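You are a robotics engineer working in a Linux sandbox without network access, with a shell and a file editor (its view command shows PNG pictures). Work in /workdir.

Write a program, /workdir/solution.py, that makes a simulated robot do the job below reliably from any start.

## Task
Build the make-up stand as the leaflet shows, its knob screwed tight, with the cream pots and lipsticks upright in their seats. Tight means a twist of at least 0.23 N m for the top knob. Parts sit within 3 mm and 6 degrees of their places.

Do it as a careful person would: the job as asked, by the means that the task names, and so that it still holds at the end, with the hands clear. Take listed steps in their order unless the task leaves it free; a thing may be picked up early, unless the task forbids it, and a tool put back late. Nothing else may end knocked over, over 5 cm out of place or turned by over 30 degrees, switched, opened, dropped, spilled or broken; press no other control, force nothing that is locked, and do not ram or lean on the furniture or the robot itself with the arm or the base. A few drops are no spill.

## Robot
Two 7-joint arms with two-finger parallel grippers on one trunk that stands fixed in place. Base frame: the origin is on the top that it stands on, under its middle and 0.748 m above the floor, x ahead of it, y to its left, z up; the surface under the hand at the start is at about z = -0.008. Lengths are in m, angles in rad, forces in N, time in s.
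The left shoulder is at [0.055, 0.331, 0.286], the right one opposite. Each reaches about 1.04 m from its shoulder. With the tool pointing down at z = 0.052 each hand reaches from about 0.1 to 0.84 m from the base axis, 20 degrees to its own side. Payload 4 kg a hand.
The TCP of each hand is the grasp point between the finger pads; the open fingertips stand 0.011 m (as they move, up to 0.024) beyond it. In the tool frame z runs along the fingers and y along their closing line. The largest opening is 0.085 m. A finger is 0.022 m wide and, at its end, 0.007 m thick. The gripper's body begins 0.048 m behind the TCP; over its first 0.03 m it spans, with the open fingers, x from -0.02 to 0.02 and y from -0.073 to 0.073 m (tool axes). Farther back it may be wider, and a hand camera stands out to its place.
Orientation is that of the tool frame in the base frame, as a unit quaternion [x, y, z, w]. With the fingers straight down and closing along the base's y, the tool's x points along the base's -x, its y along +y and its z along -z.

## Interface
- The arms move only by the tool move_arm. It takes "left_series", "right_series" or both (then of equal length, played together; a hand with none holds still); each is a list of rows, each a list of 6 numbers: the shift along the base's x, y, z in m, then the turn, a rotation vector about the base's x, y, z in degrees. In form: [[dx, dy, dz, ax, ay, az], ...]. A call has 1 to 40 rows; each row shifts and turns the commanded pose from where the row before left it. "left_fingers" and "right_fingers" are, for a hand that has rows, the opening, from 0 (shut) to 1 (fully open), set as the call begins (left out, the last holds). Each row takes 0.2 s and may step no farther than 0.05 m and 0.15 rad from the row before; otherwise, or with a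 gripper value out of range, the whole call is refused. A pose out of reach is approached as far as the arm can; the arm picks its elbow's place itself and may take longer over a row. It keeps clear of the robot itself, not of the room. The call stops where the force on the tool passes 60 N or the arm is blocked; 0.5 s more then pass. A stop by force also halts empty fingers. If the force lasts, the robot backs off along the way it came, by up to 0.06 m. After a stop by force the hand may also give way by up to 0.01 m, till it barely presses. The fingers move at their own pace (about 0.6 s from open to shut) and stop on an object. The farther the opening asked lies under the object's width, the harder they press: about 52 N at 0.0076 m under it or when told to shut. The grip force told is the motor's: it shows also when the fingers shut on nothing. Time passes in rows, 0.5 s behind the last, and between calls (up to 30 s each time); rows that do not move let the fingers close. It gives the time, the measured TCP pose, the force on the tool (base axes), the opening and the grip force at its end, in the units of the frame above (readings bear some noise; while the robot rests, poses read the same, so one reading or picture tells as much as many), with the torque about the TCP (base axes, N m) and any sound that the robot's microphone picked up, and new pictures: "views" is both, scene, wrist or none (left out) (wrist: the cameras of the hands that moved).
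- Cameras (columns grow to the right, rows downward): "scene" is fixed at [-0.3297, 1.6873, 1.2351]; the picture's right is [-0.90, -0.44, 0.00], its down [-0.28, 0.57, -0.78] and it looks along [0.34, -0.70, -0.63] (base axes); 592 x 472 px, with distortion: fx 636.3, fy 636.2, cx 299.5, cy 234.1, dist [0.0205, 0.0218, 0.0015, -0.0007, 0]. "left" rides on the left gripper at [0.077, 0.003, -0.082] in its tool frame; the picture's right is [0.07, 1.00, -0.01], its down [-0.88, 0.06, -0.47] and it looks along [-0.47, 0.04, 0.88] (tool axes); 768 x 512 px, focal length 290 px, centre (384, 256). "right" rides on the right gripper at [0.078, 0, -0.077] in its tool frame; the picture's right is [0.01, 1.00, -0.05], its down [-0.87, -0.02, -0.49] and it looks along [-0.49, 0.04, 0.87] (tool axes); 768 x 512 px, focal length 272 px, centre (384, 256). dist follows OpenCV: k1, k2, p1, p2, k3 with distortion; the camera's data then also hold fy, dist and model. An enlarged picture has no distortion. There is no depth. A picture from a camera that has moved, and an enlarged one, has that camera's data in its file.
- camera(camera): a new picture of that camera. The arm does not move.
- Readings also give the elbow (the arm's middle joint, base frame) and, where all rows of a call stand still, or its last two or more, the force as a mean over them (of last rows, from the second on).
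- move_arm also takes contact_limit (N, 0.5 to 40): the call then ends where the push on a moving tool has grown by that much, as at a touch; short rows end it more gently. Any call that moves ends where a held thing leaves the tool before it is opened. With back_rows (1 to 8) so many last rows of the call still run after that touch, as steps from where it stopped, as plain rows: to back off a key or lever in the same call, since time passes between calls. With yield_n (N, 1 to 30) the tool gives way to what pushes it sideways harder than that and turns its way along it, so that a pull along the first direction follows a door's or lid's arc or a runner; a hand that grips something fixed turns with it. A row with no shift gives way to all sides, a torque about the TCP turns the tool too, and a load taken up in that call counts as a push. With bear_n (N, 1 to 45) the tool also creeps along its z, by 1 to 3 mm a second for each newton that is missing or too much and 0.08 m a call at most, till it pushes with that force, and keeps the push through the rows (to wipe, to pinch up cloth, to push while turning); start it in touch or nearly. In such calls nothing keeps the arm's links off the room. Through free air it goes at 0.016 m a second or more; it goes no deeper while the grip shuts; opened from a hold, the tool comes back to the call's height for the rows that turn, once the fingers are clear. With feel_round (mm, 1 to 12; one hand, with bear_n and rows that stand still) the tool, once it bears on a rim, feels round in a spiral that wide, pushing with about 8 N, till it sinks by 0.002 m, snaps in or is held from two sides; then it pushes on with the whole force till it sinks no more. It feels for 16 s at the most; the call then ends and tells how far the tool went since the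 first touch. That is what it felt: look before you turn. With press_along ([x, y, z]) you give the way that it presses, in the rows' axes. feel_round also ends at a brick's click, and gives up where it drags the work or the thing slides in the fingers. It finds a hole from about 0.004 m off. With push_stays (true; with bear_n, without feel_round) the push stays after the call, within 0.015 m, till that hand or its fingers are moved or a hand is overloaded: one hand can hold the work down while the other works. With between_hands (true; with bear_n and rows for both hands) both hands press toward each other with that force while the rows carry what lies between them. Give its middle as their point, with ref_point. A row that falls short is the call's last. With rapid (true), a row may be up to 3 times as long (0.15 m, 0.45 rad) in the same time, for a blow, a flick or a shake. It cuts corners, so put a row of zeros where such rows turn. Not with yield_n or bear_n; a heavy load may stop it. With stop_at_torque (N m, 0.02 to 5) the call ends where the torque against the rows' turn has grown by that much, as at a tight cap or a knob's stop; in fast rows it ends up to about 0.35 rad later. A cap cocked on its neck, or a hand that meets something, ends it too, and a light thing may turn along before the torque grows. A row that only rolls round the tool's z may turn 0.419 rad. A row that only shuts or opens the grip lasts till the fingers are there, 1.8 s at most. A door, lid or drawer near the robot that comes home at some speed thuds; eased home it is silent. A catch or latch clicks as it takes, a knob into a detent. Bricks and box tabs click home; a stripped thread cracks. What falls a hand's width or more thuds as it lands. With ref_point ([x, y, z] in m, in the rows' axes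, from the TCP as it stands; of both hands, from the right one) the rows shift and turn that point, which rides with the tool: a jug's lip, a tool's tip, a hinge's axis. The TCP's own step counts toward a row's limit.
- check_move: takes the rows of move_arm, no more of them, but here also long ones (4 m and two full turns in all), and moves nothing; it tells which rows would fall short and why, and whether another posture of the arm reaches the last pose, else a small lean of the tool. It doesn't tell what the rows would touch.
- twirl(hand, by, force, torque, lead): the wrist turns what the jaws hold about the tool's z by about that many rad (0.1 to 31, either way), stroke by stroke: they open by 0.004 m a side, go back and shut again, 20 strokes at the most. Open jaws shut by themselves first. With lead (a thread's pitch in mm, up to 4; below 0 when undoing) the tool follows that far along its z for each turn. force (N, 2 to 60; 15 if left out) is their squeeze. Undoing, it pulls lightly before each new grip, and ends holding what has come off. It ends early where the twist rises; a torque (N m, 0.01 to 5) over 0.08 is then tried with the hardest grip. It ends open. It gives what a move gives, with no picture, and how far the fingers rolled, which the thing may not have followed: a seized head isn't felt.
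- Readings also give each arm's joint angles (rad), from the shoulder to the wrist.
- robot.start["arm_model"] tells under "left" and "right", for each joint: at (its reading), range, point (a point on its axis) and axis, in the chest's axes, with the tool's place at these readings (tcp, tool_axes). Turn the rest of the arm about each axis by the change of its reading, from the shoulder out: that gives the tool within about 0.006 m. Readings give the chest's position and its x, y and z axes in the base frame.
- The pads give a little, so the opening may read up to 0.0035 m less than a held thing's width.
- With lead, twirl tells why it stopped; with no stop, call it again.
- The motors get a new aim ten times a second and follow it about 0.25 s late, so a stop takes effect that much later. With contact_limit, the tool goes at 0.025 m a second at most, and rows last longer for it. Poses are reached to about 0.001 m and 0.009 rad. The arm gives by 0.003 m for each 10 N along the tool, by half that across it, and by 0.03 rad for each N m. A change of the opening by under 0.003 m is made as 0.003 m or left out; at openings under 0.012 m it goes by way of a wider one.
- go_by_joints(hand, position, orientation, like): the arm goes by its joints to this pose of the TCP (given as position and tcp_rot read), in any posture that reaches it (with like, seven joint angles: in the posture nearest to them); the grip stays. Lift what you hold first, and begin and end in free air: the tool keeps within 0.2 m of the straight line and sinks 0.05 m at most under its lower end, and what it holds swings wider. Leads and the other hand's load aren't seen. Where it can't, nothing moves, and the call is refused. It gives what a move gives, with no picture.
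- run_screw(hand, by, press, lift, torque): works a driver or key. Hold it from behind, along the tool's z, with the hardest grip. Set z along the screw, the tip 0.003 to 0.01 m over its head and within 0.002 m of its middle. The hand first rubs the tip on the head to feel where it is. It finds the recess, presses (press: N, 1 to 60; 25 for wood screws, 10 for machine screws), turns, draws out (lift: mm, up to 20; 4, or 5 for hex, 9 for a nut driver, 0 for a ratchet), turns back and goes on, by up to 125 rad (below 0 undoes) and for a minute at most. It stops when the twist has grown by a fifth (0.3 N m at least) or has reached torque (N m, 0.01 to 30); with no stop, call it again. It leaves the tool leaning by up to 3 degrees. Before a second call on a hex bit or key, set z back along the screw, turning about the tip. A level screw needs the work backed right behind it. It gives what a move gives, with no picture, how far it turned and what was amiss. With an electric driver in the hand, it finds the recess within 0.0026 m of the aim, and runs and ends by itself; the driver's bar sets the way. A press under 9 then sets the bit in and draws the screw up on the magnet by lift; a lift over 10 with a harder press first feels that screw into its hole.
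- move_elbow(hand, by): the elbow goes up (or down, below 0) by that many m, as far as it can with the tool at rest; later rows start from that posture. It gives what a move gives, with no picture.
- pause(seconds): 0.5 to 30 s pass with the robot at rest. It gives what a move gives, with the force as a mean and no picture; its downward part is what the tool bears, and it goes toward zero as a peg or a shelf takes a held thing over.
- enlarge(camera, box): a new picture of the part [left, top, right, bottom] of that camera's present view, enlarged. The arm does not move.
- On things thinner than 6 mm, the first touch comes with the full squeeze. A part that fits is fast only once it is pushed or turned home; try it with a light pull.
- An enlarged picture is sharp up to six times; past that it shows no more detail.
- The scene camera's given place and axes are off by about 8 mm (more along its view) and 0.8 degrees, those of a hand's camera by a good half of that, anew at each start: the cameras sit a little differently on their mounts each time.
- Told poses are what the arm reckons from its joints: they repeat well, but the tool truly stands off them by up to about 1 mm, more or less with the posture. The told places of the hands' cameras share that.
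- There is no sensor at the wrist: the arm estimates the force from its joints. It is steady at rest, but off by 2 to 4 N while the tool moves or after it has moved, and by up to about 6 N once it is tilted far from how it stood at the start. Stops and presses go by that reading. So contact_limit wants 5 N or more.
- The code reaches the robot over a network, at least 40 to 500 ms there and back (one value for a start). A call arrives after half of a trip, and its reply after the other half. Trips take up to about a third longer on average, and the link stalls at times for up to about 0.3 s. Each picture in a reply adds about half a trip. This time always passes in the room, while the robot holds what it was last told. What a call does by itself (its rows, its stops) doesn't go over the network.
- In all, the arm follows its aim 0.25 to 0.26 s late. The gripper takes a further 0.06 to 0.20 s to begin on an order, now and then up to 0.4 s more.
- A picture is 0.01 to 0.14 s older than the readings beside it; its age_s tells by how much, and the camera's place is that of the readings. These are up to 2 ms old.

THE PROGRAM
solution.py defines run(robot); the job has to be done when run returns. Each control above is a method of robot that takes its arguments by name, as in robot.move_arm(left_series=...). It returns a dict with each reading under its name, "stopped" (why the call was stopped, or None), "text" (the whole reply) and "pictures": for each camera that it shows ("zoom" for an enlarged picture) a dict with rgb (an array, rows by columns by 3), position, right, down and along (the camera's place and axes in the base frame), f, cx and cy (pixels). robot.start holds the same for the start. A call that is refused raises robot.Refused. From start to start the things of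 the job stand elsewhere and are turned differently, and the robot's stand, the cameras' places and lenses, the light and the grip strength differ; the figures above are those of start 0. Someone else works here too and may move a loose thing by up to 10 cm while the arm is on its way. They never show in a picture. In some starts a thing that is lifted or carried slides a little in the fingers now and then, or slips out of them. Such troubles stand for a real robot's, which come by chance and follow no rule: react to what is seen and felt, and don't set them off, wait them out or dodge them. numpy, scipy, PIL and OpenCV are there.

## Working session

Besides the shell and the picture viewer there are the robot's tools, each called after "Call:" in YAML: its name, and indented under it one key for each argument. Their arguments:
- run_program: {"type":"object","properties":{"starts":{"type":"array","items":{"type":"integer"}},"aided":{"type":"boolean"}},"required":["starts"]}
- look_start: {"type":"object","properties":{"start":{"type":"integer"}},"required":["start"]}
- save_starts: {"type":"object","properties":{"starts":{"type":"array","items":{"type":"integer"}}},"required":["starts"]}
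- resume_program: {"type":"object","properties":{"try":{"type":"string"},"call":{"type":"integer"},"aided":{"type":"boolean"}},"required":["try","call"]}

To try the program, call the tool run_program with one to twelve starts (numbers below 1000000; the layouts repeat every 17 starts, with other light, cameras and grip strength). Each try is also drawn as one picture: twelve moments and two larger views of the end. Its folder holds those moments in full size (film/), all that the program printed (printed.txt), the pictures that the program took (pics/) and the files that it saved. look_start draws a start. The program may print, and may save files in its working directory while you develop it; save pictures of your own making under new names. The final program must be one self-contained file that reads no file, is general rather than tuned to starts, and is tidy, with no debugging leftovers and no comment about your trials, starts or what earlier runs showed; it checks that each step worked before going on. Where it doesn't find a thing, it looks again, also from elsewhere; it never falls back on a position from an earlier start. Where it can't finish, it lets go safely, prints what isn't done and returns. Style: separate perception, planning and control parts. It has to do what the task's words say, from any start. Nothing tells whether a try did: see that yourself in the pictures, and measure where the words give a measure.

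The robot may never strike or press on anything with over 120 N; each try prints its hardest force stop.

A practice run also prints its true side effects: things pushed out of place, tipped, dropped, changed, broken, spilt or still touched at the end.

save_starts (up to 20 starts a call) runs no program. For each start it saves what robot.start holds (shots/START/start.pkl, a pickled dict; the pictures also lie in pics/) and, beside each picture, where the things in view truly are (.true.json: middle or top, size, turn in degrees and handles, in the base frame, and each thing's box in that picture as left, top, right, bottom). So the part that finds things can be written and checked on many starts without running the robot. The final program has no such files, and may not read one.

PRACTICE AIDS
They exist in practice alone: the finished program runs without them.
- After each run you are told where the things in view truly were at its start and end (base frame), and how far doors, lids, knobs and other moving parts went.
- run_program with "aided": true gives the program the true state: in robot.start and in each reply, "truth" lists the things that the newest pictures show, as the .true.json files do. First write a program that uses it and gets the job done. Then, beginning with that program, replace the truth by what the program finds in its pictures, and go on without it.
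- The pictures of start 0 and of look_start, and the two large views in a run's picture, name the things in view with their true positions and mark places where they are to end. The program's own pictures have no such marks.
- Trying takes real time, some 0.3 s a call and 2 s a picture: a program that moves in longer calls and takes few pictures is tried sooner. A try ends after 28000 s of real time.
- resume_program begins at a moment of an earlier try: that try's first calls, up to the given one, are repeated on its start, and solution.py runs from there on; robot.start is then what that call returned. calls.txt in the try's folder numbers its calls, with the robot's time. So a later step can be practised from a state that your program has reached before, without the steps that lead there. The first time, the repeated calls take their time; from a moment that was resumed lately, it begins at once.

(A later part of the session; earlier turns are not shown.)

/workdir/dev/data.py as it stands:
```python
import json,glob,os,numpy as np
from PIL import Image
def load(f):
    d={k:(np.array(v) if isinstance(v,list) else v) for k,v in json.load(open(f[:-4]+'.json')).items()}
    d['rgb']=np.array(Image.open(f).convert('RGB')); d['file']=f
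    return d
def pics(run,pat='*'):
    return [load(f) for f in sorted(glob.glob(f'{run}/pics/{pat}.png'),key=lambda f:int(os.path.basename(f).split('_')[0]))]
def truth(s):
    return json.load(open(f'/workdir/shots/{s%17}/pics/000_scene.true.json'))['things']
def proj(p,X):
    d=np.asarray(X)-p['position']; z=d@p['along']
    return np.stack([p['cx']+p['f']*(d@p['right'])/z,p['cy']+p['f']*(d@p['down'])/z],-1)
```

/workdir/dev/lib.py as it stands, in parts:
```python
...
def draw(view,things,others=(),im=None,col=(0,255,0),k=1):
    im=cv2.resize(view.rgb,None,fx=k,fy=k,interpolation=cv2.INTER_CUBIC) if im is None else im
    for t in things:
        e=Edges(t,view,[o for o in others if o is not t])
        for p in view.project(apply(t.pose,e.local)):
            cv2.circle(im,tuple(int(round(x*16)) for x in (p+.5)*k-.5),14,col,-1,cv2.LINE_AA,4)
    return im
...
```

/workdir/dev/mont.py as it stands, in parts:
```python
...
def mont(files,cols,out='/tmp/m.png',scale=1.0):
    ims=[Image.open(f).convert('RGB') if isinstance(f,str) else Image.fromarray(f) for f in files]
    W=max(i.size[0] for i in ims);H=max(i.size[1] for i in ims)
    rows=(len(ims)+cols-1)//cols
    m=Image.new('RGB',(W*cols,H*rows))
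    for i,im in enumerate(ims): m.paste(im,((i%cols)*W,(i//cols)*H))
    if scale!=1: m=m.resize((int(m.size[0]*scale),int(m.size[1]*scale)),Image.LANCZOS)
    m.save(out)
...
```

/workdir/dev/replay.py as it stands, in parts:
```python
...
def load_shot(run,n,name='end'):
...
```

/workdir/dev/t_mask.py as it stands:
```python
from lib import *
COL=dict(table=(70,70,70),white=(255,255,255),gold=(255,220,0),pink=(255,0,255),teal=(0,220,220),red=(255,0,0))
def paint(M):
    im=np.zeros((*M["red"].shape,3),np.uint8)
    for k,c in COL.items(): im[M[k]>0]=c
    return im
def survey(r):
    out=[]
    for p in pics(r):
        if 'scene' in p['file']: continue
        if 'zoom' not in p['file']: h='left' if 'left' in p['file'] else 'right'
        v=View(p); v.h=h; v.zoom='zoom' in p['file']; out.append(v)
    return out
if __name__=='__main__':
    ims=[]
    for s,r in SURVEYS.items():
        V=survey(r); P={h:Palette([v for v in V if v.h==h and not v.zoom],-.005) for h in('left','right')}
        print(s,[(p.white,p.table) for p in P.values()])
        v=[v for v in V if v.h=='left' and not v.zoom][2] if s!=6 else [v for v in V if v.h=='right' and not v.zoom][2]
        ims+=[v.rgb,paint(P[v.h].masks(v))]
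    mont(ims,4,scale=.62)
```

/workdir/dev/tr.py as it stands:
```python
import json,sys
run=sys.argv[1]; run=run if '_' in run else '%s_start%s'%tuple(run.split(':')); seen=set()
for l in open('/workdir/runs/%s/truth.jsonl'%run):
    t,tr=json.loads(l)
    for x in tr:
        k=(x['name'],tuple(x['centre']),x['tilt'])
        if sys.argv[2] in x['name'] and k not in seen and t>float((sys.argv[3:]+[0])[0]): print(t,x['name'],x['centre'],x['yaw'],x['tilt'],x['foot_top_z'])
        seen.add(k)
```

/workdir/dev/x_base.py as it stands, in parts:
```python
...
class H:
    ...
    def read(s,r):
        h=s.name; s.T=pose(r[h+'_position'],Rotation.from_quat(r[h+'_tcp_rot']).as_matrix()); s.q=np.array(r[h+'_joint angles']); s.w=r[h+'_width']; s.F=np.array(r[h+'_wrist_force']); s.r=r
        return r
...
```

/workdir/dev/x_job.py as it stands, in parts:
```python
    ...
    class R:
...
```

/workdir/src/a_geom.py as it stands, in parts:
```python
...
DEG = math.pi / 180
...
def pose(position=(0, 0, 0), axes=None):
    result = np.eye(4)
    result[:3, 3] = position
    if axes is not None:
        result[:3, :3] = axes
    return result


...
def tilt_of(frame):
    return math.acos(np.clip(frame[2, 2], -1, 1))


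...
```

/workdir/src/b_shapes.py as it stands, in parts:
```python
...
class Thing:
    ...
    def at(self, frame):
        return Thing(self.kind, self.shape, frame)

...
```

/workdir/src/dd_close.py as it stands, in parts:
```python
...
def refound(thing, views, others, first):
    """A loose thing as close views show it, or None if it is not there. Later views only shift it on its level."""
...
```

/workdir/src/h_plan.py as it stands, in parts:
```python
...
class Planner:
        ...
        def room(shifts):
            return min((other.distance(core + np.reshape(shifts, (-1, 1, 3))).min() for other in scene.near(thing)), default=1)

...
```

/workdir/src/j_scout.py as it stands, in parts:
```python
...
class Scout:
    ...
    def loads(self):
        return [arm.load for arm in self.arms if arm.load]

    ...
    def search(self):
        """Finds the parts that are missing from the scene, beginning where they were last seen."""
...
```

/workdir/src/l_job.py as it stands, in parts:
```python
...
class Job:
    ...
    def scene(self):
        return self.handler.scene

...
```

```bash
cd /workdir; cat dev/hooks.py dev/lg.py
```

```text
import time as _time, pickle as _pickle, os as _os
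np.set_printoptions(precision=3, suppress=True, linewidth=220)
_LOG = open('log.txt', 'w'); _S = dict(t=0, n=0, calls=0)
def note(*a): print('%6.1f %5.1f' % (_S['t'], _time.process_time()), *a, file=_LOG, flush=True)
def trace(arm, r):
    _S['t'] = r['time_s']; h = arm.name
    extra = [l for l in r['text'].split('\n') if 'heard' in l or 'reach' in l]
    aim = _S.get('aim' + h); e = (arm.pose[:3, 3] - aim) * 1e3 if aim is not None else np.zeros(3)
    if r['stopped']: _S['aim' + h] = arm.pose[:3, 3].copy()
    note('   .', h[0], (arm.pose[:3, 3] * 1e3).round(1), 'e', e.round(1), 'F', r[h + '_wrist_force'], 'w %.1f g %.1f Mz %.2f' % (arm.width * 1e3, arm.squeeze, arm.twist), (r['stopped'] or '')[:75], *extra)
_order0 = Arm._order
def _order(self, control, **k):
    h = self.name; aim = _S.get('aim' + h, self.pose[:3, 3])
    _S['aim' + h] = np.array(k['position']) if 'position' in k else aim + np.sum(k[h + '_series'], 0)[:3]
    return _order0(self, control, **k)
Arm._order = _order
def shot(tag, view, thing, fit=None, others=(), taken=True):
    tag += '' if taken else '_no'; _S['n'] += 1; _os.makedirs('o', exist_ok=True); im = view.rgb.copy()
    for t, col in ((thing, (255, 0, 0)), (thing.at(fit.pose) if fit else None, (0, 255, 0))):
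        if t is None: continue
        for p in view.project(apply(t.pose, Edges(t, view, others).local)):
            cv2.circle(im, tuple(int(round(x * 16)) for x in p), 20, col, -1, cv2.LINE_AA, 4)
    if taken: cv2.imwrite('o/%03d_%s.jpg' % (_S['n'], tag), im[..., ::-1])
    _pickle.dump(dict(told=view.told, camera=view.camera, f=view.focal, thing=(thing.kind, thing.pose), fit=fit and fit.pose, others=[(t.kind, t.pose) for t in others],
                      screens=[(t.kind, t.pose, t.shape.solids[3].frame[1, 3] if t.kind == 'hand' else 0) for t in view.screens]), open('o/%03d.pkl' % _S['n'], 'wb'))
    if fit:
        d = np.r_[(thing.at(fit.pose).middle - thing.middle) * 1e3, difference(fit.pose, thing.pose)[3:] / DEG]
        note('FIT %03d' % _S['n'], tag, thing.kind, 'q %.2f w %.2f n %d' % (fit.quality, fit.weakest, fit.count), d.round(1))
def keep(name, scout):
    sc = scout.scene
    if name is None: _S['tr'] = _S.get('tr', 0) + 1; name = 'trouble%d' % _S['tr']
    if not sc: return
    _pickle.dump(dict(tops=sc.room.tops, border=sc.room.border, level=sc.room.level, scale=sc.unit / MM, stand=sc.stand,
                      loose=[(t.kind, t.pose) for t in sc.loose], racks=[t.pose for t in sc.racks], last=[(t.kind, t.pose) for t in sc.last_seen], filled=[sc.places.index(p) for p in sc.filled],
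                      arms={a.name: dict(joints=a.joints, rest=a.rest, correction=a.correction, mount=a.mount, palette=vars(a.palette)) for a in scout.arms}), open(name + '.pkl', 'wb'))
import sys,re
run,a,b=sys.argv[1],float(sys.argv[2]),float(sys.argv[3]); full=len(sys.argv)>4
run=run if '_' in run else '%s_start%s'%tuple(run.split(':'))
for l in open('/workdir/runs/%s/log.txt'%run):
    try: t=float(l[:6])
    except: continue
    if a<=t<=b and '_no' not in l and (full or '    . ' not in l):
        x=re.sub(' +',' ',l[12:].strip()).replace('[ ','[').replace(' ]',']').replace(', ',' ')
        if not (full and 'e' in sys.argv[4]): x=re.sub(r' e \[.*?\]','',x); x=re.sub(r' Mz \S+','',x)
        print(l[:6].strip(),re.sub(r'stopped.*?hand\): ','!',x)[:125])
```

```bash
cd /workdir; cat > dev/pots.py <<'EOF'
import glob,re,sys,numpy as np
rows=[]
for run in [r for a in sys.argv[1:] for r in sorted(glob.glob('/workdir/runs/'+a+'_*'))]:
    try: L=open(run+'/log.txt').read().split('\n')
    except: continue
    for i,l in enumerate(L):
        if 'PICK' in l and ' pot ' in l:
            seq=[]
            for m in L[i+1:i+60]:
                if 'PICK' in m or 'TROUBLE' in m or 'LEFT' in m: break
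                x=re.search(r'\[ *(\S+) +(\S+) +(\S+) *\] e .* w (\S+) g (\S+)',m)
                if x: seq.append((float(x[3].rstrip(']')),float(x[4]),float(x[5])))
            seq=[s for s in seq if 36<s[1]<60]
            if not seq: continue
            w0=max(s[1] for s in seq); sh=[s for s in seq if s[1]<w0-6.5]
            if not sh: continue
            z0=sh[0][0]; k=0
            while k<len(sh) and abs(sh[k][0]-z0)<3: k+=1
            later=[s[2] for s in sh[k:]]
            if later: rows.append((np.median(later),run[-11:],' '.join('%.1f:%.1f'%(w0-8-s[1],s[2]) for s in sh[:k]),min(later),max(later)))
rows.sort(); print(len(rows))
for r in rows[:14]+rows[-10:]: print('%.1f %s | %s | %.1f..%.1f'%r)
print(np.histogram([r[0] for r in rows],np.arange(0,8,.5)))
print([r[2] for r in rows if ' ' in r[2]][::3])
EOF
python dev/pots.py 02[3-9] 03[01]
```

```text
113
0.8 031_start24 | 0.7:1.7 | 0.3..1.1
1.1 030_start20 | 1.2:1.8 | 0.7..1.6
1.1 030_start28 | 0.6:1.7 | 0.8..1.6
1.2 24_start202 | 5.2:2.0 | 0.7..1.4
1.4 24_start208 | 5.8:1.9 | 1.3..2.2
1.5 030_start27 | 1.7:2.3 | 1.2..2.4
1.5 031_start21 | 0.9:1.9 | 1.3..1.9
1.6 031_start24 | 0.7:2.1 | 0.8..1.9
1.6 24_start206 | 5.2:0.0 1.1:0.0 6.0:1.7 | 1.0..2.0
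1.6 24_start206 | 5.2:0.1 -0.2:0.6 5.8:1.8 | 1.0..1.9
1.6 26_start212 | 1.2:1.0 0.9:0.4 1.5:1.9 | 1.1..2.0
1.6 26_start214 | 0.5:0.9 0.5:0.5 0.8:1.7 | 1.1..2.1
1.6 26_start214 | 1.4:0.0 1.7:2.1 | 1.3..1.9
1.7 24_start205 | 5.8:0.8 1.0:0.1 5.8:0.8 1.0:0.1 6.5:0.7 0.5:0.1 6.5:0.6 1.2:0.1 7.0:2.2 | 1.1..2.0
3.7 26_start219 | 1.6:1.3 1.6:1.2 1.6:3.5 | 3.1..4.0
3.7 26_start227 | 0.8:0.9 0.8:0.7 1.2:2.9 | 3.2..3.8
3.9 26_start220 | 1.1:0.1 1.7:1.5 1.7:0.7 2.0:3.4 | 3.5..4.4
3.9 26_start227 | 0.5:0.0 1.6:1.2 1.6:1.5 1.9:3.7 | 3.5..4.4
4.0 26_start213 | 0.9:1.2 0.9:0.8 1.1:4.2 | 3.8..4.3
4.1 24_start208 | 5.8:1.1 1.0:0.0 5.2:1.3 0.4:0.1 5.8:4.7 | 3.8..4.5
4.3 24_start203 | 5.7:0.3 0.5:0.0 5.7:0.3 0.5:0.1 5.7:4.5 | 4.0..4.7
4.3 24_start205 | 5.8:1.1 1.0:0.0 5.8:0.2 0.5:0.1 6.5:0.4 0.5:0.0 6.5:0.2 1.2:0.0 7.0:0.9 1.0:0.2 8.5:4.5 | 3.9..4.5
4.4 24_start203 | 5.5:0.0 0.8:0.2 6.0:4.3 | 4.1..4.9
5.0 24_start203 | 4.7:0.8 0.0:0.1 5.2:5.3 | 4.6..5.3
(array([ 0,  1,  4, 21, 23, 38, 13,  7,  5,  0,  1,  0,  0,  0,  0]), array([0. , 0.5, 1. , 1.5, 2. , 2.5, 3. , 3.5, 4. , 4.5, 5. , 5.5, 6. ,
       6.5, 7. , 7.5]))
['5.2:0.0 1.1:0.0 6.0:1.7', '0.5:0.9 0.5:0.5 0.8:1.7', '0.5:0.0 1.3:1.8', '0.3:0.0 1.2:2.2', '0.7:0.0 0.7:2.1', '1.2:0.7 1.2:0.5 1.5:2.3', '0.9:0.8 1.2:2.9', '1.3:0.0 1.3:0.0 1.6:1.9', '0.3:0.8 0.3:0.3 1.1:2.5', '1.0:1.3 1.3:2.6', '5.2:0.0 1.2:0.0 5.6:1.6 0.8:0.2 5.6:0.8 0.8:0.0 6.0:2.4', '0.1:0.1 0.8:2.5', '0.7:1.0 0.7:1.0 1.5:2.3', '5.4:0.1 1.2:0.0 5.6:1.6 1.0:0.1 6.0:2.4', '0.1:0.1 0.4:1.2 0.4:0.8 1.0:2.6', '-0.1:0.1 0.6:3.0', '0.8:0.6 1.1:2.8', '1.4:0.6 1.4:0.4 1.7:1.6 1.7:3.1', '0.3:1.1 0.3:0.7 1.1:2.5', '0.6:0.0 1.2:0.6 0.9:0.5 1.2:1.5 1.7:3.3', '0.9:0.1 0.9:2.6', '0.8:1.0 0.4:0.5 0.8:3.2', '1.3:0.7 1.3:0.4 1.7:1.6 1.7:1.6 2.0:2.8', '5.5:0.7 0.8:0.1 5.5:1.2 0.8:0.1 5.5:0.8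 0.8:0.0 6.2:1.5 0.2:0.0 6.0:1.3 0.2:0.0 6.2:3.5', '1.7:1.0 1.1:1.2 1.1:1.3 2.0:3.1', '0.3:1.3 0.3:1.2 0.9:3.3', '5.2:1.0 0.4:0.1 5.2:0.9 0.4:0.0 5.8:3.3', '0.4:1.5 0.4:1.4 0.8:3.3', '1.1:0.1 1.7:1.5 1.7:0.7 2.0:3.4', '5.8:1.1 1.0:0.0 5.2:1.3 0.4:0.1 5.8:4.7', '5.5:0.0 0.8:0.2 6.0:4.3']
```

```bash
cd /workdir; python dev/lg.py 031:22 405 470 | head -20; python dev/lg.py 031:23 680 720;  python dev/lg.py 031:25 410 440; python dev/lg.py 031:25 720 780; python dev/lg.py 031:26 770 1130 | grep -v "^.* search\|found\|stand " ; python dev/tr.py 031:26 short 700
```

```text
405.1 FIT 044 held long divider q 0.95 w 0.95 n 177 [0.7 -1.4 0.1 0.1 0.1 0.]
405.1 FIT 045 stand large tier q 0.88 w 0.81 n 985 [-1.2 -2.4 1. -0.2 -0.2 -0.2]
409.5 FIT 046 held long divider q 0.96 w 0.51 n 142 [0.2 -0.2 0. -0. 0.1 -0.1]
409.5 DOWN long divider 0 0 off [0.6 -0.7 -0.6 -0.3 -0.2 -0.]
415.8 FIT 047 left long divider q 0.89 w 0.76 n 744 [-0.5 -0.2 0.1 -0.8 -0.3 0.1]
415.8 LEFT long divider off [-0.3 -0.5 0.1 -0.8 -0.3 0.1]
415.8 PICK left long divider [0.312 -0.195 0.013] cost 3.0 lean 0
429.0 FIT 048 find long divider q 0.84 w 0.47 n 436 [-0.9 0.9 4.6 -2.7 178.5 1.3]
429.0 TROUBLE the long divider needs another grip than it seemed to
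429.0 PICK right long divider [0.311 -0.194 0.017] cost 2.2 lean 150
451.9 FIT 049 find long divider q 0.99 w 0.92 n 656 [0.7 1.5 0.9 3.9 -179.6 0.1]
451.9 TROUBLE the long divider needs another grip than it seemed to
451.9 PICK left long divider [0.312 -0.193 0.018] cost 3.0 lean 0
685.0 FIT 087 held small tier q 0.80 w 0.73 n 823 [-0. -0.1 0.4 -0. -0.3 0.]
685.0 DOWN small tier 0 0 off [0.1 0.2 -0.1 0.2 -0.5 0.1]
688.3 FIT 088 left small tier q 0.94 w 0.87 n 1039 [-0.4 0.1 -0.1 0.1 -0. 0.7]
688.3 LEFT small tier off [-0.4 0.1 -0.1 0.1 -0. 0.7]
688.3 PICK right short divider [0.441 -0.39 0.016] cost 1.6 lean 20
701.7 FIT 089 find short divider q 0.91 w 0.55 n 250 [-0.2 0.3 -6.3 -24.5 177.5 0.1]
701.7 TROUBLE the short divider needs another grip than it seemed to
701.7 PICK right short divider [0.448 -0.461 0.016] cost 1.1 lean 20
711.0 FIT 090 find short divider q 0.96 w 0.56 n 418 [-0.6 0.2 -0.6 0.6 0.2 -0.3]
713.5 FIT 091 find short divider q 0.95 w 0.60 n 182 [-0.9 -0.1 0. -0.1 -0. 0.3]
719.2 INSERT right short divider 12
422.8 FIT 040 slid long divider q 0.99 w 0.98 n 344 [1.5 0.7 0.2 0.1 0.4 0.]
422.8 FIT 041 held long divider q 0.53 w 0.34 n 12 [0.1 -0.2 0. 0.1 0. -0.]
422.8 FIT 042 stand large tier q 0.88 w 0.80 n 1572 [0.2 -0. 0.2 -0.2 0.1 0.1]
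427.1 FIT 043 held long divider q 0.00 w 0.00 n 0 [0. 0. 0. 0. 0. 0.]
427.1 DOWN long divider 0 0 off [0.3 -0.1 -0.2 -0.2 0. -0.3]
432.3 FIT 044 left long divider q 0.86 w 0.32 n 301 [-0.6 -1.8 -1.6 -4.4 -3. -0.1]
432.3 LEFT long divider off [0.4 -3.3 -1.5 -4.4 -3. -0.1]
432.3 TROUBLE the long divider does not sit well
432.3 PICK right long divider [0.366 0.36 0.033] cost 1.1 lean 20
723.9 FIT 093 held small tier q 0.84 w 0.78 n 804 [-0.1 -0.1 0.2 0.1 -0.2 -0.1]
723.9 DOWN small tier 0 0 off [0.1 0.5 0.1 0.4 -0.3 0.2]
726.9 FIT 094 left small tier q 0.95 w 0.88 n 1072 [0.3 0.7 -0.1 -0.1 0. -0.3]
726.9 LEFT small tier off [0.3 0.7 -0.1 -0.1 0. -0.3]
726.9 PICK left short divider [0.221 0.134 0.015] cost 2.4 lean 20
736.8 FIT 095 find short divider q 0.89 w 0.54 n 237 [0.5 0.9 -5.2 -80.7 159.3 -2.9]
736.8 TROUBLE the short divider needs another grip than it seemed to
736.8 PICK right short divider [0.206 0.165 0.015] cost 2.9 lean 30
757.3 FIT 096 find short divider q 0.89 w 0.30 n 236 [0.4 0.5 -6. -81.3 159.2 0.5]
757.3 TROUBLE the short divider needs another grip than it seemed to
757.3 PICK right short divider [0.19 0.192 0.011] cost 3.3 lean 20
764.0 FIT 097 find short divider q 0.96 w 0.61 n 398 [0.3 3.3 4. 4. 1.7 0.]
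766.0 FIT 098 find short divider q 0.99 w 0.73 n 216 [0.5 0.4 0.1 -0. -0. -0.]
771.2 INSERT right short divider 14
776.9 FIT 099 held short divider q 0.99 w 0.86 n 92 [0.1 -0.5 -0. -0. -0. -0.2]
776.9 FIT 100 stand small tier q 0.95 w 0.87 n 967 [0.7 0.7 -0. 0. -0.1 -0.4]
775.9 FIT 109 left short divider q 0.99 w 0.90 n 442 [0.3 -0.8 0.7 -1. -0.2 -0.6]
775.9 LEFT short divider off [0.3 -1.1 0.7 -1. -0.2 -0.6]
775.9 PICK left short divider [0.21 -0.304 0.011] cost 2.2 lean 10
785.1 FIT 110 find short divider q 1.00 w 1.00 n 409 [0.1 2. -1.1 3.6 -0.4 -0.]
786.8 FIT 111 find short divider q 0.99 w 0.99 n 200 [0.1 0.3 0. 0. -0. 0.1]
794.0 TROUBLE the short divider slipped out of the fingers
824.6 PICK right short divider [0.321 0.35 0.012] cost 2.2 lean 10
842.2 FIT 114 find short divider q 0.80 w 0.63 n 452 [-0.5 -2.7 0.7 -5.4 1.3 1.2]
845.3 FIT 115 find short divider q 0.84 w 0.84 n 191 [0.1 0.4 -0. -0.1 -0. -0.2]
851.7 INSERT right short divider 14
859.9 FIT 116 held short divider q 0.95 w 0.85 n 94 [0.3 -0.3 0. -0.1 -0. 0.1]
864.9 FIT 118 held short divider q 0.94 w 0.94 n 68 [0.3 -0.4 -0. -1. -0.7 -0.7]
864.9 DOWN short divider 0 0 off [0.4 0. 1.8 -1.1 -0.8 -0.9]
871.0 FIT 119 left short divider q 0.95 w 0.20 n 451 [0.6 0.7 -0.1 -0.6 -0.1 -0.5]
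871.0 LEFT short divider off [0.6 0.5 -0.1 -0.6 -0.1 -0.5]
871.0 PICK right short divider [0.228 -0.3 0.008] cost 2.8 lean 20
886.6 FIT 120 find short divider q 1.00 w 0.99 n 445 [0.2 -2.7 3.2 -8.8 8.1 1.6]
888.8 FIT 121 find short divider q 0.80 w 0.79 n 203 [-0.5 0.3 -0. 0. 0. 0.]
894.7 INSERT right short divider 13
902.7 FIT 122 held short divider q 0.99 w 0.99 n 89 [0.1 -0.2 0. -0.1 0.1 -0.1]
907.6 FIT 124 held short divider q 1.00 w 1.00 n 55 [0.1 0. 0. -0.1 0.2 0.2]
907.6 DOWN short divider 0 0 off [-0.3 0.1 0.3 -0.3 0.3 -0.1]
914.5 FIT 125 left short divider q 0.97 w 0.86 n 434 [0. -1.1 0.6 -0.3 -0.1 -0.2]
914.5 LEFT short divider off [0. -1.1 0.6 -0.3 -0.1 -0.2]
914.5 PICK left short divider [0.31 0.382 0.012] cost 3.0 lean 10
930.8 FIT 126 find short divider q 0.95 w 0.52 n 412 [0.3 -1.6 -1.9 0.6 0.6 0.8]
933.3 FIT 127 find short divider q 0.90 w 0.74 n 191 [-0.3 0.1 0. 0. 0. 0.]
938.8 INSERT left short divider 15
943.9 TROUBLE the short divider slipped out of the fingers
970.4 PICK left short divider [0.539 0.256 -0.008] cost 2.9 lean 90
988.2 FIT 130 find short divider q 0.96 w 0.78 n 552 [0.2 0.8 0. 0.1 1.3 -0.2]
989.8 FIT 131 find short divider q 0.96 w 0.79 n 251 [0.2 0.4 0. -0. -0. -0.]
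995.4 SET DOWN left short divider [0.506 0.36 -0.008]
1001.5 TROUBLE the short divider slipped out of the fingers
1025.4 PICK left short divider [0.529 0.341 -0.008] cost 4.5 lean 90
1046.1 FIT 134 find short divider q 0.92 w 0.55 n 489 [0.6 0. -0.3 -0.8 0.6 -0.2]
1049.4 FIT 135 find short divider q 1.00 w 0.99 n 212 [0.1 -0.2 0. 0. 0. -0.]
1055.3 SET DOWN left short divider [0.4 -0.164 0.017]
1058.3 TROUBLE the short divider slipped out of the fingers
1081.4 PICK right short divider [0.221 0.271 -0.008] cost 4.8 lean 90
1114.4 FIT 138 find short divider q 0.96 w 0.68 n 356 [-0.3 0.4 -0.4 0.9 -0.3 -0.4]
1117.0 FIT 139 find short divider q 0.96 w 0.74 n 250 [0.2 0.2 -0.1 0. 0. 0.]
1122.8 SET DOWN right short divider [0.446 -0.09 0.017]
780.5 short divider [0.312, 0.381, 0.011] 2.0 0 [-0.005, 0.027]
780.5 short divider [0.322, 0.348, 0.011] -178.0 0 [-0.005, 0.027]
780.5 short divider [0.364, 0.142, 0.125] 32.0 0 [0.109, 0.141]
800.6 short divider [0.228, -0.303, 0.011] -9.0 15 [-0.01, 0.033]
883.1 short divider [0.311, 0.381, 0.011] 2.0 0 [-0.005, 0.027]
883.1 short divider [0.297, 0.101, 0.125] -148.0 0 [0.109, 0.141]
926.9 short divider [0.297, 0.1, 0.125] -148.0 0 [0.109, 0.141]
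926.9 short divider [0.309, 0.155, 0.125] 122.0 0 [0.109, 0.141]
948.5 short divider [0.54, 0.257, -0.008] 83.0 90 [-0.01, -0.006]
1007.2 short divider [0.529, 0.341, -0.008] 143.0 90 [-0.01, -0.006]
1062.7 short divider [0.222, 0.271, -0.008] -10.0 90 [-0.01, -0.006]
1162.5 short divider [0.431, -0.091, 0.017] -90.0 90 [-0.01, 0.045]
1211.8 short divider [0.351, 0.088, 0.125] 123.0 0 [0.109, 0.141]
1211.8 short divider [0.297, 0.1, 0.125] -147.0 1 [0.109, 0.141]
1211.8 short divider [0.364, 0.143, 0.125] 33.0 0 [0.109, 0.141]
1480.7 short divider [0.35, 0.087, 0.125] 119.0 0 [0.109, 0.141]
1480.7 short divider [0.296, 0.102, 0.125] -151.0 0 [0.109, 0.141]
1480.7 short divider [0.312, 0.156, 0.125] 118.0 0 [0.109, 0.141]
1480.7 short divider [0.365, 0.14, 0.125] 29.0 0 [0.109, 0.141]
```

```bash
cd /workdir; cat src/g_space.py
```

```text
# =====================================================================================
# Planning: free room, postures and routes
# =====================================================================================

# The robot's camera mast, as rods of (one end, the other, radius).
MAST = [((0, 0, 0), (0, 0, 0.03), 0.053), ((-0.1, 0, 0.08), (0.045, 0, 0.08), 0.033), ((0, 0, 0.09), (-0.27, 0, 1.09), 0.028)]


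class Space:
    """The room left free by what stands on the table, known or not, and by rods that stand for the robot.

    It is kept as maps of the greatest height within several distances of each spot.
    """

    STEP, UNIT = Room.STEP / 2, 0.1 * MM
    RINGS = np.array([0, 1, 2, 3, 4, 6, 8, 10, 13, 16, 20, 25, 31, 38, 46])

    def __init__(self, room, things, rods=()):
        self.level, self.rods = room.level, list(rods)
        self.maps = self._room_maps(room, room.changes).copy()
        for thing in things:
            low, patch = self._thing_maps(thing.shape, thing.pose.tobytes())
            window = self.maps[low[0]:, low[1]:][:len(patch), :patch.shape[1]]
            np.maximum(window, patch[:len(window), :window.shape[1]], out=window)

    @classmethod
    def _spread(cls, heights):
        maps = [np.int16(heights / cls.UNIT)]
        for inner, ring in zip(cls.RINGS, cls.RINGS[1:]):
            source, more = (maps[0], ring) if ring <= 4 else (maps[-1], ring - inner)
            maps.append(cv2.dilate(source, np.uint8(np.hypot(*np.mgrid[-more:more + 1, -more:more + 1]) <= more + 0.3)))
        return cv2.merge(maps)

    @classmethod
    @functools.lru_cache(1)
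    def _room_maps(cls, room, _changes):
        return cls._spread((room.heights() + np.float32(room.level)).repeat(2, 0).repeat(2, 1))

    @classmethod
    @functools.lru_cache(100)
    def _thing_maps(cls, shape, pose_bytes):
        """The first cell of a window round a thing, and the maps within it."""
        frame = np.frombuffer(pose_bytes).reshape(4, 4)
        cells = (apply(frame, shape.corners)[:, :2] - Room.CORNER) / cls.STEP
        low = np.maximum(cells.min(0).astype(int) - cls.RINGS[-1], 0)
        heights = np.full(np.ptp(cells, axis=0).astype(int) + 2 * cls.RINGS[-1] + 2, -1.0)
        for solid in shape.solids:
            corners = apply(frame, solid.corners)
            covered = np.argwhere(fill(np.zeros(heights.shape, np.uint8), (corners[:, :2] - Room.CORNER) / cls.STEP - low, 1))
            if tilt_of(frame) < 3 * DEG:
                spots = np.c_[(covered + low) * cls.STEP + Room.CORNER, np.full(len(covered), corners[:, 2].mean())]
                covered = covered[solid.distance(apply(inverse(frame), spots)) < 0]
            np.maximum.at(heights, tuple(covered.T), corners[:, 2].max())
        return low, cls._spread(heights)

    def with_rods(self, rods):
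        space = copy.copy(self)
        space.rods = self.rods + list(rods)
        return space

    def tops(self, points):
        """The greatest height within each of the rings round the points."""
        cells = np.clip(((points[..., :2] - Room.CORNER) / self.STEP).round(), 0, np.array(self.maps.shape[:2]) - 1).astype(int)
        return self.maps[cells[..., 0], cells[..., 1]] * np.float32(self.UNIT)

    def top_within(self, points, distance):
        return self.tops(points)[..., min(np.searchsorted(self.RINGS * self.STEP, distance), len(self.RINGS) - 1)]

    def clearance(self, centres, radii):
        """The least gap that each set of balls leaves."""
        above = np.maximum(np.float32(centres[..., 2:]) - self.tops(centres), 0)
        gaps = np.sqrt((above ** 2 + np.float32(np.r_[0, self.RINGS[:-1] + 0.5] * self.STEP) ** 2).min(-1))
        for start, end, radius in self.rods:
            along, away = np.subtract(end, start), centres - start
            share = np.clip(away @ along / (along @ along), 0, 1)
            gaps = np.minimum(gaps, norm(away - share[..., None] * along) - radius)
        return (gaps - radii).min(-1)

    def hand_clearance(self, tools, balls):
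        return self.clearance(balls[:, :3] @ tools[:, :3, :3].transpose(0, 2, 1) + tools[:, None, :3, 3], balls[:, 3])


def crowding(gaps, least, ample):
    """A cost that grows from nothing at an ample gap to one at the least, and is endless below that."""
    return np.where(gaps < least, np.inf, np.clip((ample - gaps) / (ample - least), 0, 1) ** 2)


class Reach:
    """Where an arm can go in a space with a hand and load that are given as balls."""

    SWIVELS = (0, 0.35, -0.35, 0.7, -0.7)
    LEAST_MARGINS = np.array([0.15, 0.06, 0.15, 0.05, 0.15, 0.06, 0.2])
    RUNG, CEILING = 0.04, 0.5
    ABOVE_POST, ABOVE_PARTS = 0.19, 0.085

    def __init__(self, kinematics, space, balls):
        self.kinematics, self.space, self.balls = kinematics, space, balls

    def _arm_clearance(self, places):
        shoulder, elbow, wrist = self.kinematics.shoulder, places[:, None, 3], places[:, None, 5]
        upper = shoulder + np.linspace(0.5, 1, 5)[:, None] * (elbow - shoulder)
        lower = elbow + np.linspace(0.15, 1, 6)[:, None] * (wrist - elbow)
        return self.space.clearance(np.concatenate([upper, lower], axis=1), 0.068)

    def clearance(self, joints):
        tools, places, _ = self.kinematics.forward(joints)
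        return np.minimum(self._arm_clearance(places), self.space.hand_clearance(tools, self.balls))

    def _strain(self, joints):
        """A cost for being near the joints' limits, a stretched elbow or wrist, or obstacles with the arm."""
        return crowding(self.kinematics.margins(joints), self.LEAST_MARGINS, self.LEAST_MARGINS + 0.25).sum(1) + \
            crowding(joints[:, 3], 0.3, 0.7) + crowding(np.abs(joints[:, 5]), 0.15, 0.4) + \
            crowding(self._arm_clearance(self.kinematics.forward(joints)[1]), 0.012, 0.04)

    def postures(self, targets, rise=0.0, least=MM):
        """The best posture for each tool pose from which the tool can also go up by rise, and its cost."""
        room = 2 * crowding(self.space.hand_clearance(targets, self.balls), least, least + 0.012)
        joints, costs = np.zeros((len(targets), 7)), np.full(len(targets), np.inf)
        for swivel in self.SWIVELS:
            index = np.flatnonzero(room + abs(swivel) < costs)
            if not len(index):
                continue
            low, reached = self.kinematics.solve(targets[index], swivel)
            cost = room[index] + abs(swivel) + np.where(reached, self._strain(low), np.inf)
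            if rise:
                high, reached = self.kinematics.follow(low, raised(targets[index], rise), 5)
                cost += np.where(reached & (np.abs(high - low).max(1) < 1.2), self._strain(high) / 2, np.inf)
            better = cost < costs[index]
            joints[index[better]], costs[index[better]] = low[better], cost[better]
        return joints, costs

    def straight(self, joints, shift, least=MM):
        """The posture after a straight move of the tool, or None if the arm cannot make it."""
        tool, joints = self.kinematics.forward(joints[None])[0], joints[None]
        least = min(least, self.clearance(joints)[0] - MM)
        for share in np.linspace(0, 1, math.ceil(norm(shift) / 0.02) + 1)[1:]:
            joints, reached = self.kinematics.follow(joints, shifted(tool, share * shift), 2)
            if not reached[0] or self.kinematics.margins(joints).min() < 0.02 or joints[0, 3] < 0.2 or \
                    self.clearance(joints)[0] < least:
                return None
        return joints[0]

    def _ladder(self, joints):
        """The posture and those straight above it."""
        rungs = [joints]
        for _ in np.arange(self.kinematics.forward(joints[None])[0][0, 2, 3] + self.RUNG, self.CEILING, self.RUNG):
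            higher = self.straight(rungs[-1], self.RUNG * UP)
            if higher is None:
                break
            rungs.append(higher)
        return rungs

    def _margins(self, joints, least, floor=ABOVE_PARTS):
        """How much clearer and higher the postures are than a swing needs, which stays above what may have been moved."""
        tools = self.kinematics.forward(joints)[0]
        lowest = (tools[:, 2, :3] @ self.balls[:, :3].T + tools[:, 2, 3:] - self.balls[:, 3]).min(1)
        return np.minimum(lowest - self.space.level - floor, self.clearance(joints) - least)

    def _free(self, start, end, *needs):
        """Whether a swing is free. From an end that is short of margin it has to lead to more."""
        path = np.linspace(start, end, 4 * int(np.abs(end - start).max() / 0.2) + 5)
        for part in (path[::4], path):
            margins, places = self._margins(part, *needs), self.kinematics.forward(part)[0][:, :3, 3]
            excused = np.min([margins[i] - MM + 0.2 * norm(places - places[i]) for i in (0, -1)], axis=0)
            if (margins < np.minimum(excused, 0)).any():
                return False
        return True

    def route(self, start, end, rest):
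        """Postures that lead from above start to above end by turning the joints evenly, or None."""
        ups, downs = self._ladder(start), self._ladder(end)
        for needs in ((0.022, self.ABOVE_POST), (0.022, self.ABOVE_PARTS), (0.008, self.ABOVE_PARTS)):
            firsts, lasts = (np.flatnonzero(self._margins(np.array(rungs), *needs) > 0) for rungs in (ups, downs))
            for first, last in sorted(itertools.product(firsts, lasts), key=sum):
                if self._free(ups[first], downs[last], *needs):
                    return [ups[first], downs[last]]
        return self._detour(ups[-1], downs[-1], rest)

    def _detour(self, start, end, rest):
        """A route by way of postures that are scattered round and between its ends and the arm's rest, or None."""
        chance, corners = np.random.default_rng(0), np.array([start, end, rest])
        scattered = np.vstack([(chance.dirichlet([0.5] * 3, (150, 7)) * corners.T).sum(-1),
                               corners.repeat(50, 0) + chance.normal(0, 0.2, (150, 7))])
        scattered = scattered[self._strain(scattered) < np.inf]
        for least in (0.012, 0.004):
            stops = scattered[self._margins(scattered, least) > 0]
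            firsts, lasts = ([home] + [stop for stop in stops[np.argsort(norm(stops - home))[:60:2]] if self._free(home, stop, least)]
                             for home in (start, end))
            ways = [[start, first, last, end] for first, last in itertools.product(firsts, lasts)]
            for way in sorted(ways, key=lambda way: np.abs(np.diff(way, axis=0)).max(1).sum())[:200]:
                if self._free(way[1], way[2], least):
                    return way
        return None


def arm_rods(kinematics, joints):
    """An arm at a posture, as rods."""
    tool, places, _ = (value[0] for value in kinematics.forward(joints[None]))
    palm, camera, tips = apply(tool, [(0, 0, -0.07), (0.07, 0, -0.125), (0, 0, -0.01)])
    return [(kinematics.shoulder, places[3], 0.075), (places[3], places[5], 0.068), (places[5], palm, 0.075),
            (palm, camera, 0.055), (palm, tips, 0.05)]
```

```bash
cd /workdir/dev; cat > tmp.py <<'EOF'
from replay import *
import lib
I=[];J=[]
for r,n in ((22,48),(23,89),(25,95),(25,96)):
    s,v,t,o,f=load_shot('/workdir/runs/031_start%d'%r,n); R=[]
    def bo(fits): R.extend(fits); return max([x for x in R if x.pose[2,2]>0],key=lambda x:x.quality+.3*x.weakest)
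    lib.best_of=bo
    g=refound(t,[v.before,v],o,True)
    print(' | '.join('%s%.2f %.2f %d'%('-'*int(x.pose[2,2]<0),x.quality,x.weakest,x.count) for x in R))
    I+=[draw(v.before,[g],o)]; J+=[draw(v,[g],o)]
s,v,t,o,f=load_shot('/workdir/runs/031_start25',44)
I+=[draw(v,[t.at(f)],o,draw(v,[t],o,col=(255,0,0)))]; J+=[v.rgb]
mont(I+J,5,scale=.5)
EOF
python tmp.py; python tr.py 031:25 long 400 | head
```

```text
0.68 0.09 699 | 0.92 0.09 708 | -0.84 0.46 436 | 0.74 0.10 712 | -0.50 0.12 447 | 0.65 0.34 704 | -0.49 0.13 430 | 0.92 0.09 708 | -0.84 0.47 436 | 0.76 0.54 707 | -0.70 0.09 416
0.94 0.09 420 | 0.94 0.09 420 | -0.91 0.55 250 | 0.94 0.09 420 | -0.91 0.55 250 | 0.94 0.09 420 | -0.90 0.55 250 | 0.94 0.09 420 | -0.91 0.55 250 | 0.94 0.09 420 | -0.76 0.09 261
0.89 0.10 398 | 0.89 0.10 398 | -0.88 0.54 237 | 0.89 0.10 398 | -0.89 0.54 237 | 0.77 0.09 402 | -0.66 0.10 249 | 0.89 0.10 398 | -0.89 0.54 237 | 0.89 0.10 398 | -0.88 0.54 237
0.91 0.18 386 | 0.91 0.18 386 | -0.88 0.30 236 | 0.91 0.18 386 | -0.88 0.30 236 | 0.78 0.12 392 | -0.68 0.09 241 | 0.91 0.18 386 | -0.88 0.30 236 | 0.91 0.18 386 | -0.89 0.30 236
445.9 long divider [0.366, 0.361, 0.034] 30.0 0 [0.014, 0.054]
485.4 long divider [0.367, 0.361, 0.034] 30.0 1 [0.014, 0.054]
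485.4 long divider [0.439, 0.341, 0.034] -60.0 0 [0.014, 0.054]
485.4 long divider [0.386, 0.432, 0.034] 120.0 0 [0.014, 0.054]
529.7 long divider [0.457, 0.414, 0.034] -150.0 0 [0.014, 0.054]
529.7 long divider [0.367, 0.362, 0.034] 30.0 0 [0.014, 0.054]
529.7 long divider [0.385, 0.433, 0.034] 121.0 0 [0.014, 0.054]
668.1 long divider [0.458, 0.413, 0.034] -151.0 0 [0.014, 0.054]
668.1 long divider [0.367, 0.363, 0.034] 29.0 1 [0.014, 0.054]
668.1 long divider [0.438, 0.342, 0.034] -61.0 0 [0.014, 0.054]
```

View /tmp/m.png

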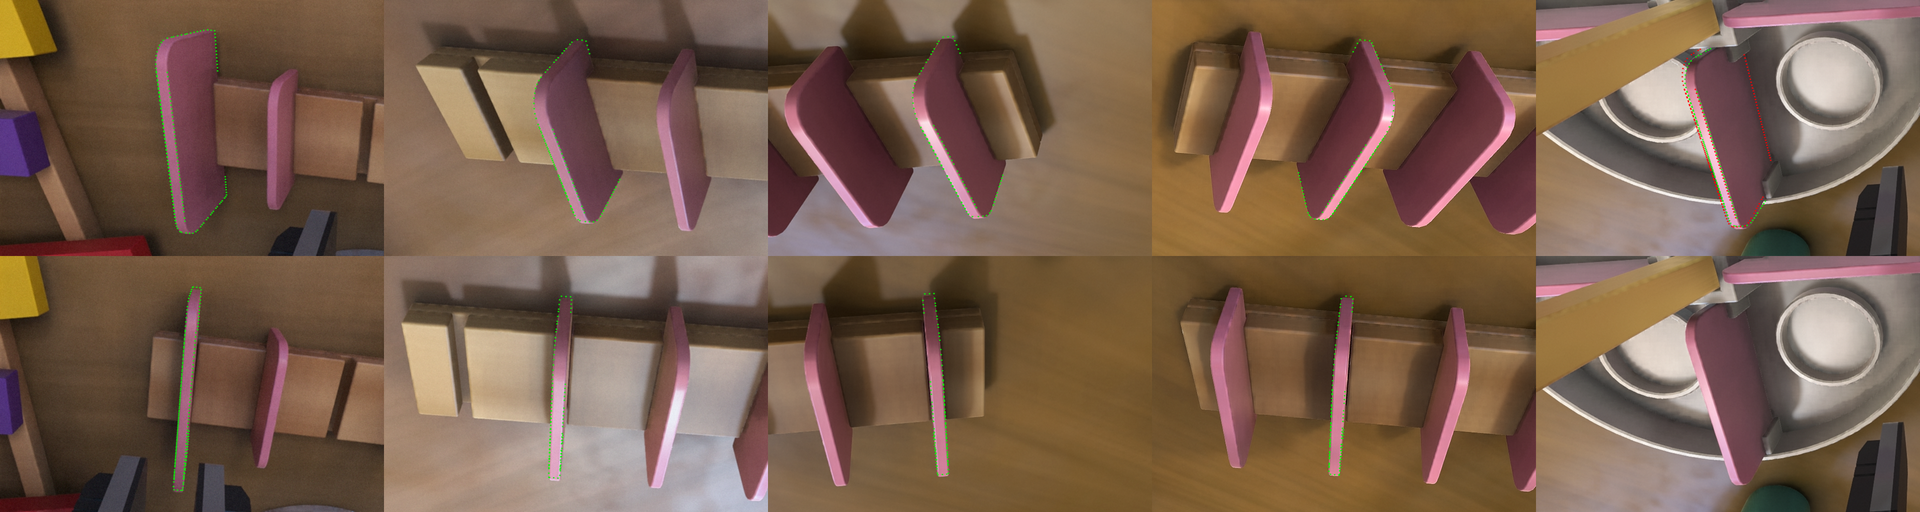

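```bash
cd /workdir/dev; for s in 21 22 23 24 25 26; do grep calibrated ../runs/031_start$s/log.txt | tail -1 | cut -c14-200; python - <<EOF
import json
T=json.loads(open('/workdir/runs/031_start$s/truth.jsonl').readline())[1]
print([(t['name'],t['size'],t['foot_top_z']) for t in T if t['name'] in('large tier','small tier','stand foot')])
EOF
done; cat > tmp.py <<'EOF'
from replay import *
import lib
I=[];J=[]
for r,n in ((22,48),(23,89)):
    s,v,t,o,f=load_shot('/workdir/runs/031_start%d'%r,n); R=[]
    def bo(fits): R.extend(fits); return max([x for x in R if x.pose[2,2]>0],key=lambda x:x.quality+.3*x.weakest)
    lib.best_of=bo
    g=refound(t,[v.before,v],o,True); print(g.middle,tilt_of(g.pose)/DEG, s.scene.room.level)
    I+=[draw(v.before,[g],o)]; J+=[draw(v,[g],o)]
mont(I+J,2,scale=1)
EOF
python tmp.py
```

```text
calibrated left 7 {'right': np.float64(0.5454484926369176), 'left': np.float64(0.4756246634806259)} 0.9905189131096863 -0.0027831399729256823 [ 4.168 -2.173  2.766 -6.424  4.186  2.062]
[('stand foot', [0.149, 0.149, 0.165], [-0.002, 0.163]), ('large tier', [0.198, 0.198, 0.03], [-0.002, 0.027]), ('small tier', [0.149, 0.149, 0.03], [-0.002, 0.027])]
calibrated right 7 {'left': np.float64(0.3529440611733484), 'right': np.float64(0.500993380184408)} 1.0065712043847732 -0.008881247762161622 [ 0.511  3.144  3.704  4.079 -0.585  3.329]
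[('stand foot', [0.151, 0.151, 0.168], [-0.008, 0.16]), ('large tier', [0.201, 0.201, 0.03], [-0.008, 0.022]), ('small tier', [0.151, 0.151, 0.03], [-0.008, 0.022])]
calibrated left 7 {'right': np.float64(0.5116599403006571), 'left': np.float64(0.530024977463575)} 0.9941513390804066 -0.006245759657218325 [-2.709  1.557 -6.055  2.813 -0.755 -6.125]
[('stand foot', [0.149, 0.149, 0.166], [-0.006, 0.16]), ('large tier', [0.199, 0.199, 0.03], [-0.006, 0.024]), ('small tier', [0.149, 0.149, 0.03], [-0.006, 0.024])]
calibrated right 7 {'left': np.float64(0.46756353175158294), 'right': np.float64(0.5175005500693209)} 1.0085258921458848 -0.005029552389356609 [ 1.971 -1.8   -8.012 -1.897 -0.354 -7.975]
[('stand foot', [0.151, 0.151, 0.168], [-0.005, 0.163]), ('large tier', [0.202, 0.202, 0.03], [-0.005, 0.025]), ('small tier', [0.151, 0.151, 0.03], [-0.005, 0.025])]
calibrated right 7 {'left': np.float64(0.4046310455830032), 'right': np.float64(0.3650161425751559)} 0.9483726332896444 -0.0066880914403063315 [-2.003 -1.625  1.958  3.383  3.322 -6.168]
[('stand foot', [0.142, 0.142, 0.158], [-0.006, 0.152]), ('large tier', [0.19, 0.19, 0.028], [-0.006, 0.022]), ('small tier', [0.142, 0.142, 0.028], [-0.006, 0.022])]
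calibrated right 7 {'left': np.float64(0.4821147344924193), 'right': np.float64(0.491387765689991)} 0.9392222540395894 -0.010085924301862927 [ 2.716  1.527  0.671 -1.465 -6.325  0.689]
[('stand foot', [0.141, 0.141, 0.157], [-0.01, 0.147]), ('large tier', [0.188, 0.188, 0.028], [-0.01, 0.018]), ('small tier', [0.141, 0.141, 0.028], [-0.01, 0.018])]
[ 0.311 -0.194  0.017] 0.3208292035530176 -0.008881247762161622
[ 0.441 -0.389  0.016] 0.7300285752816459 -0.006245759657218325
```

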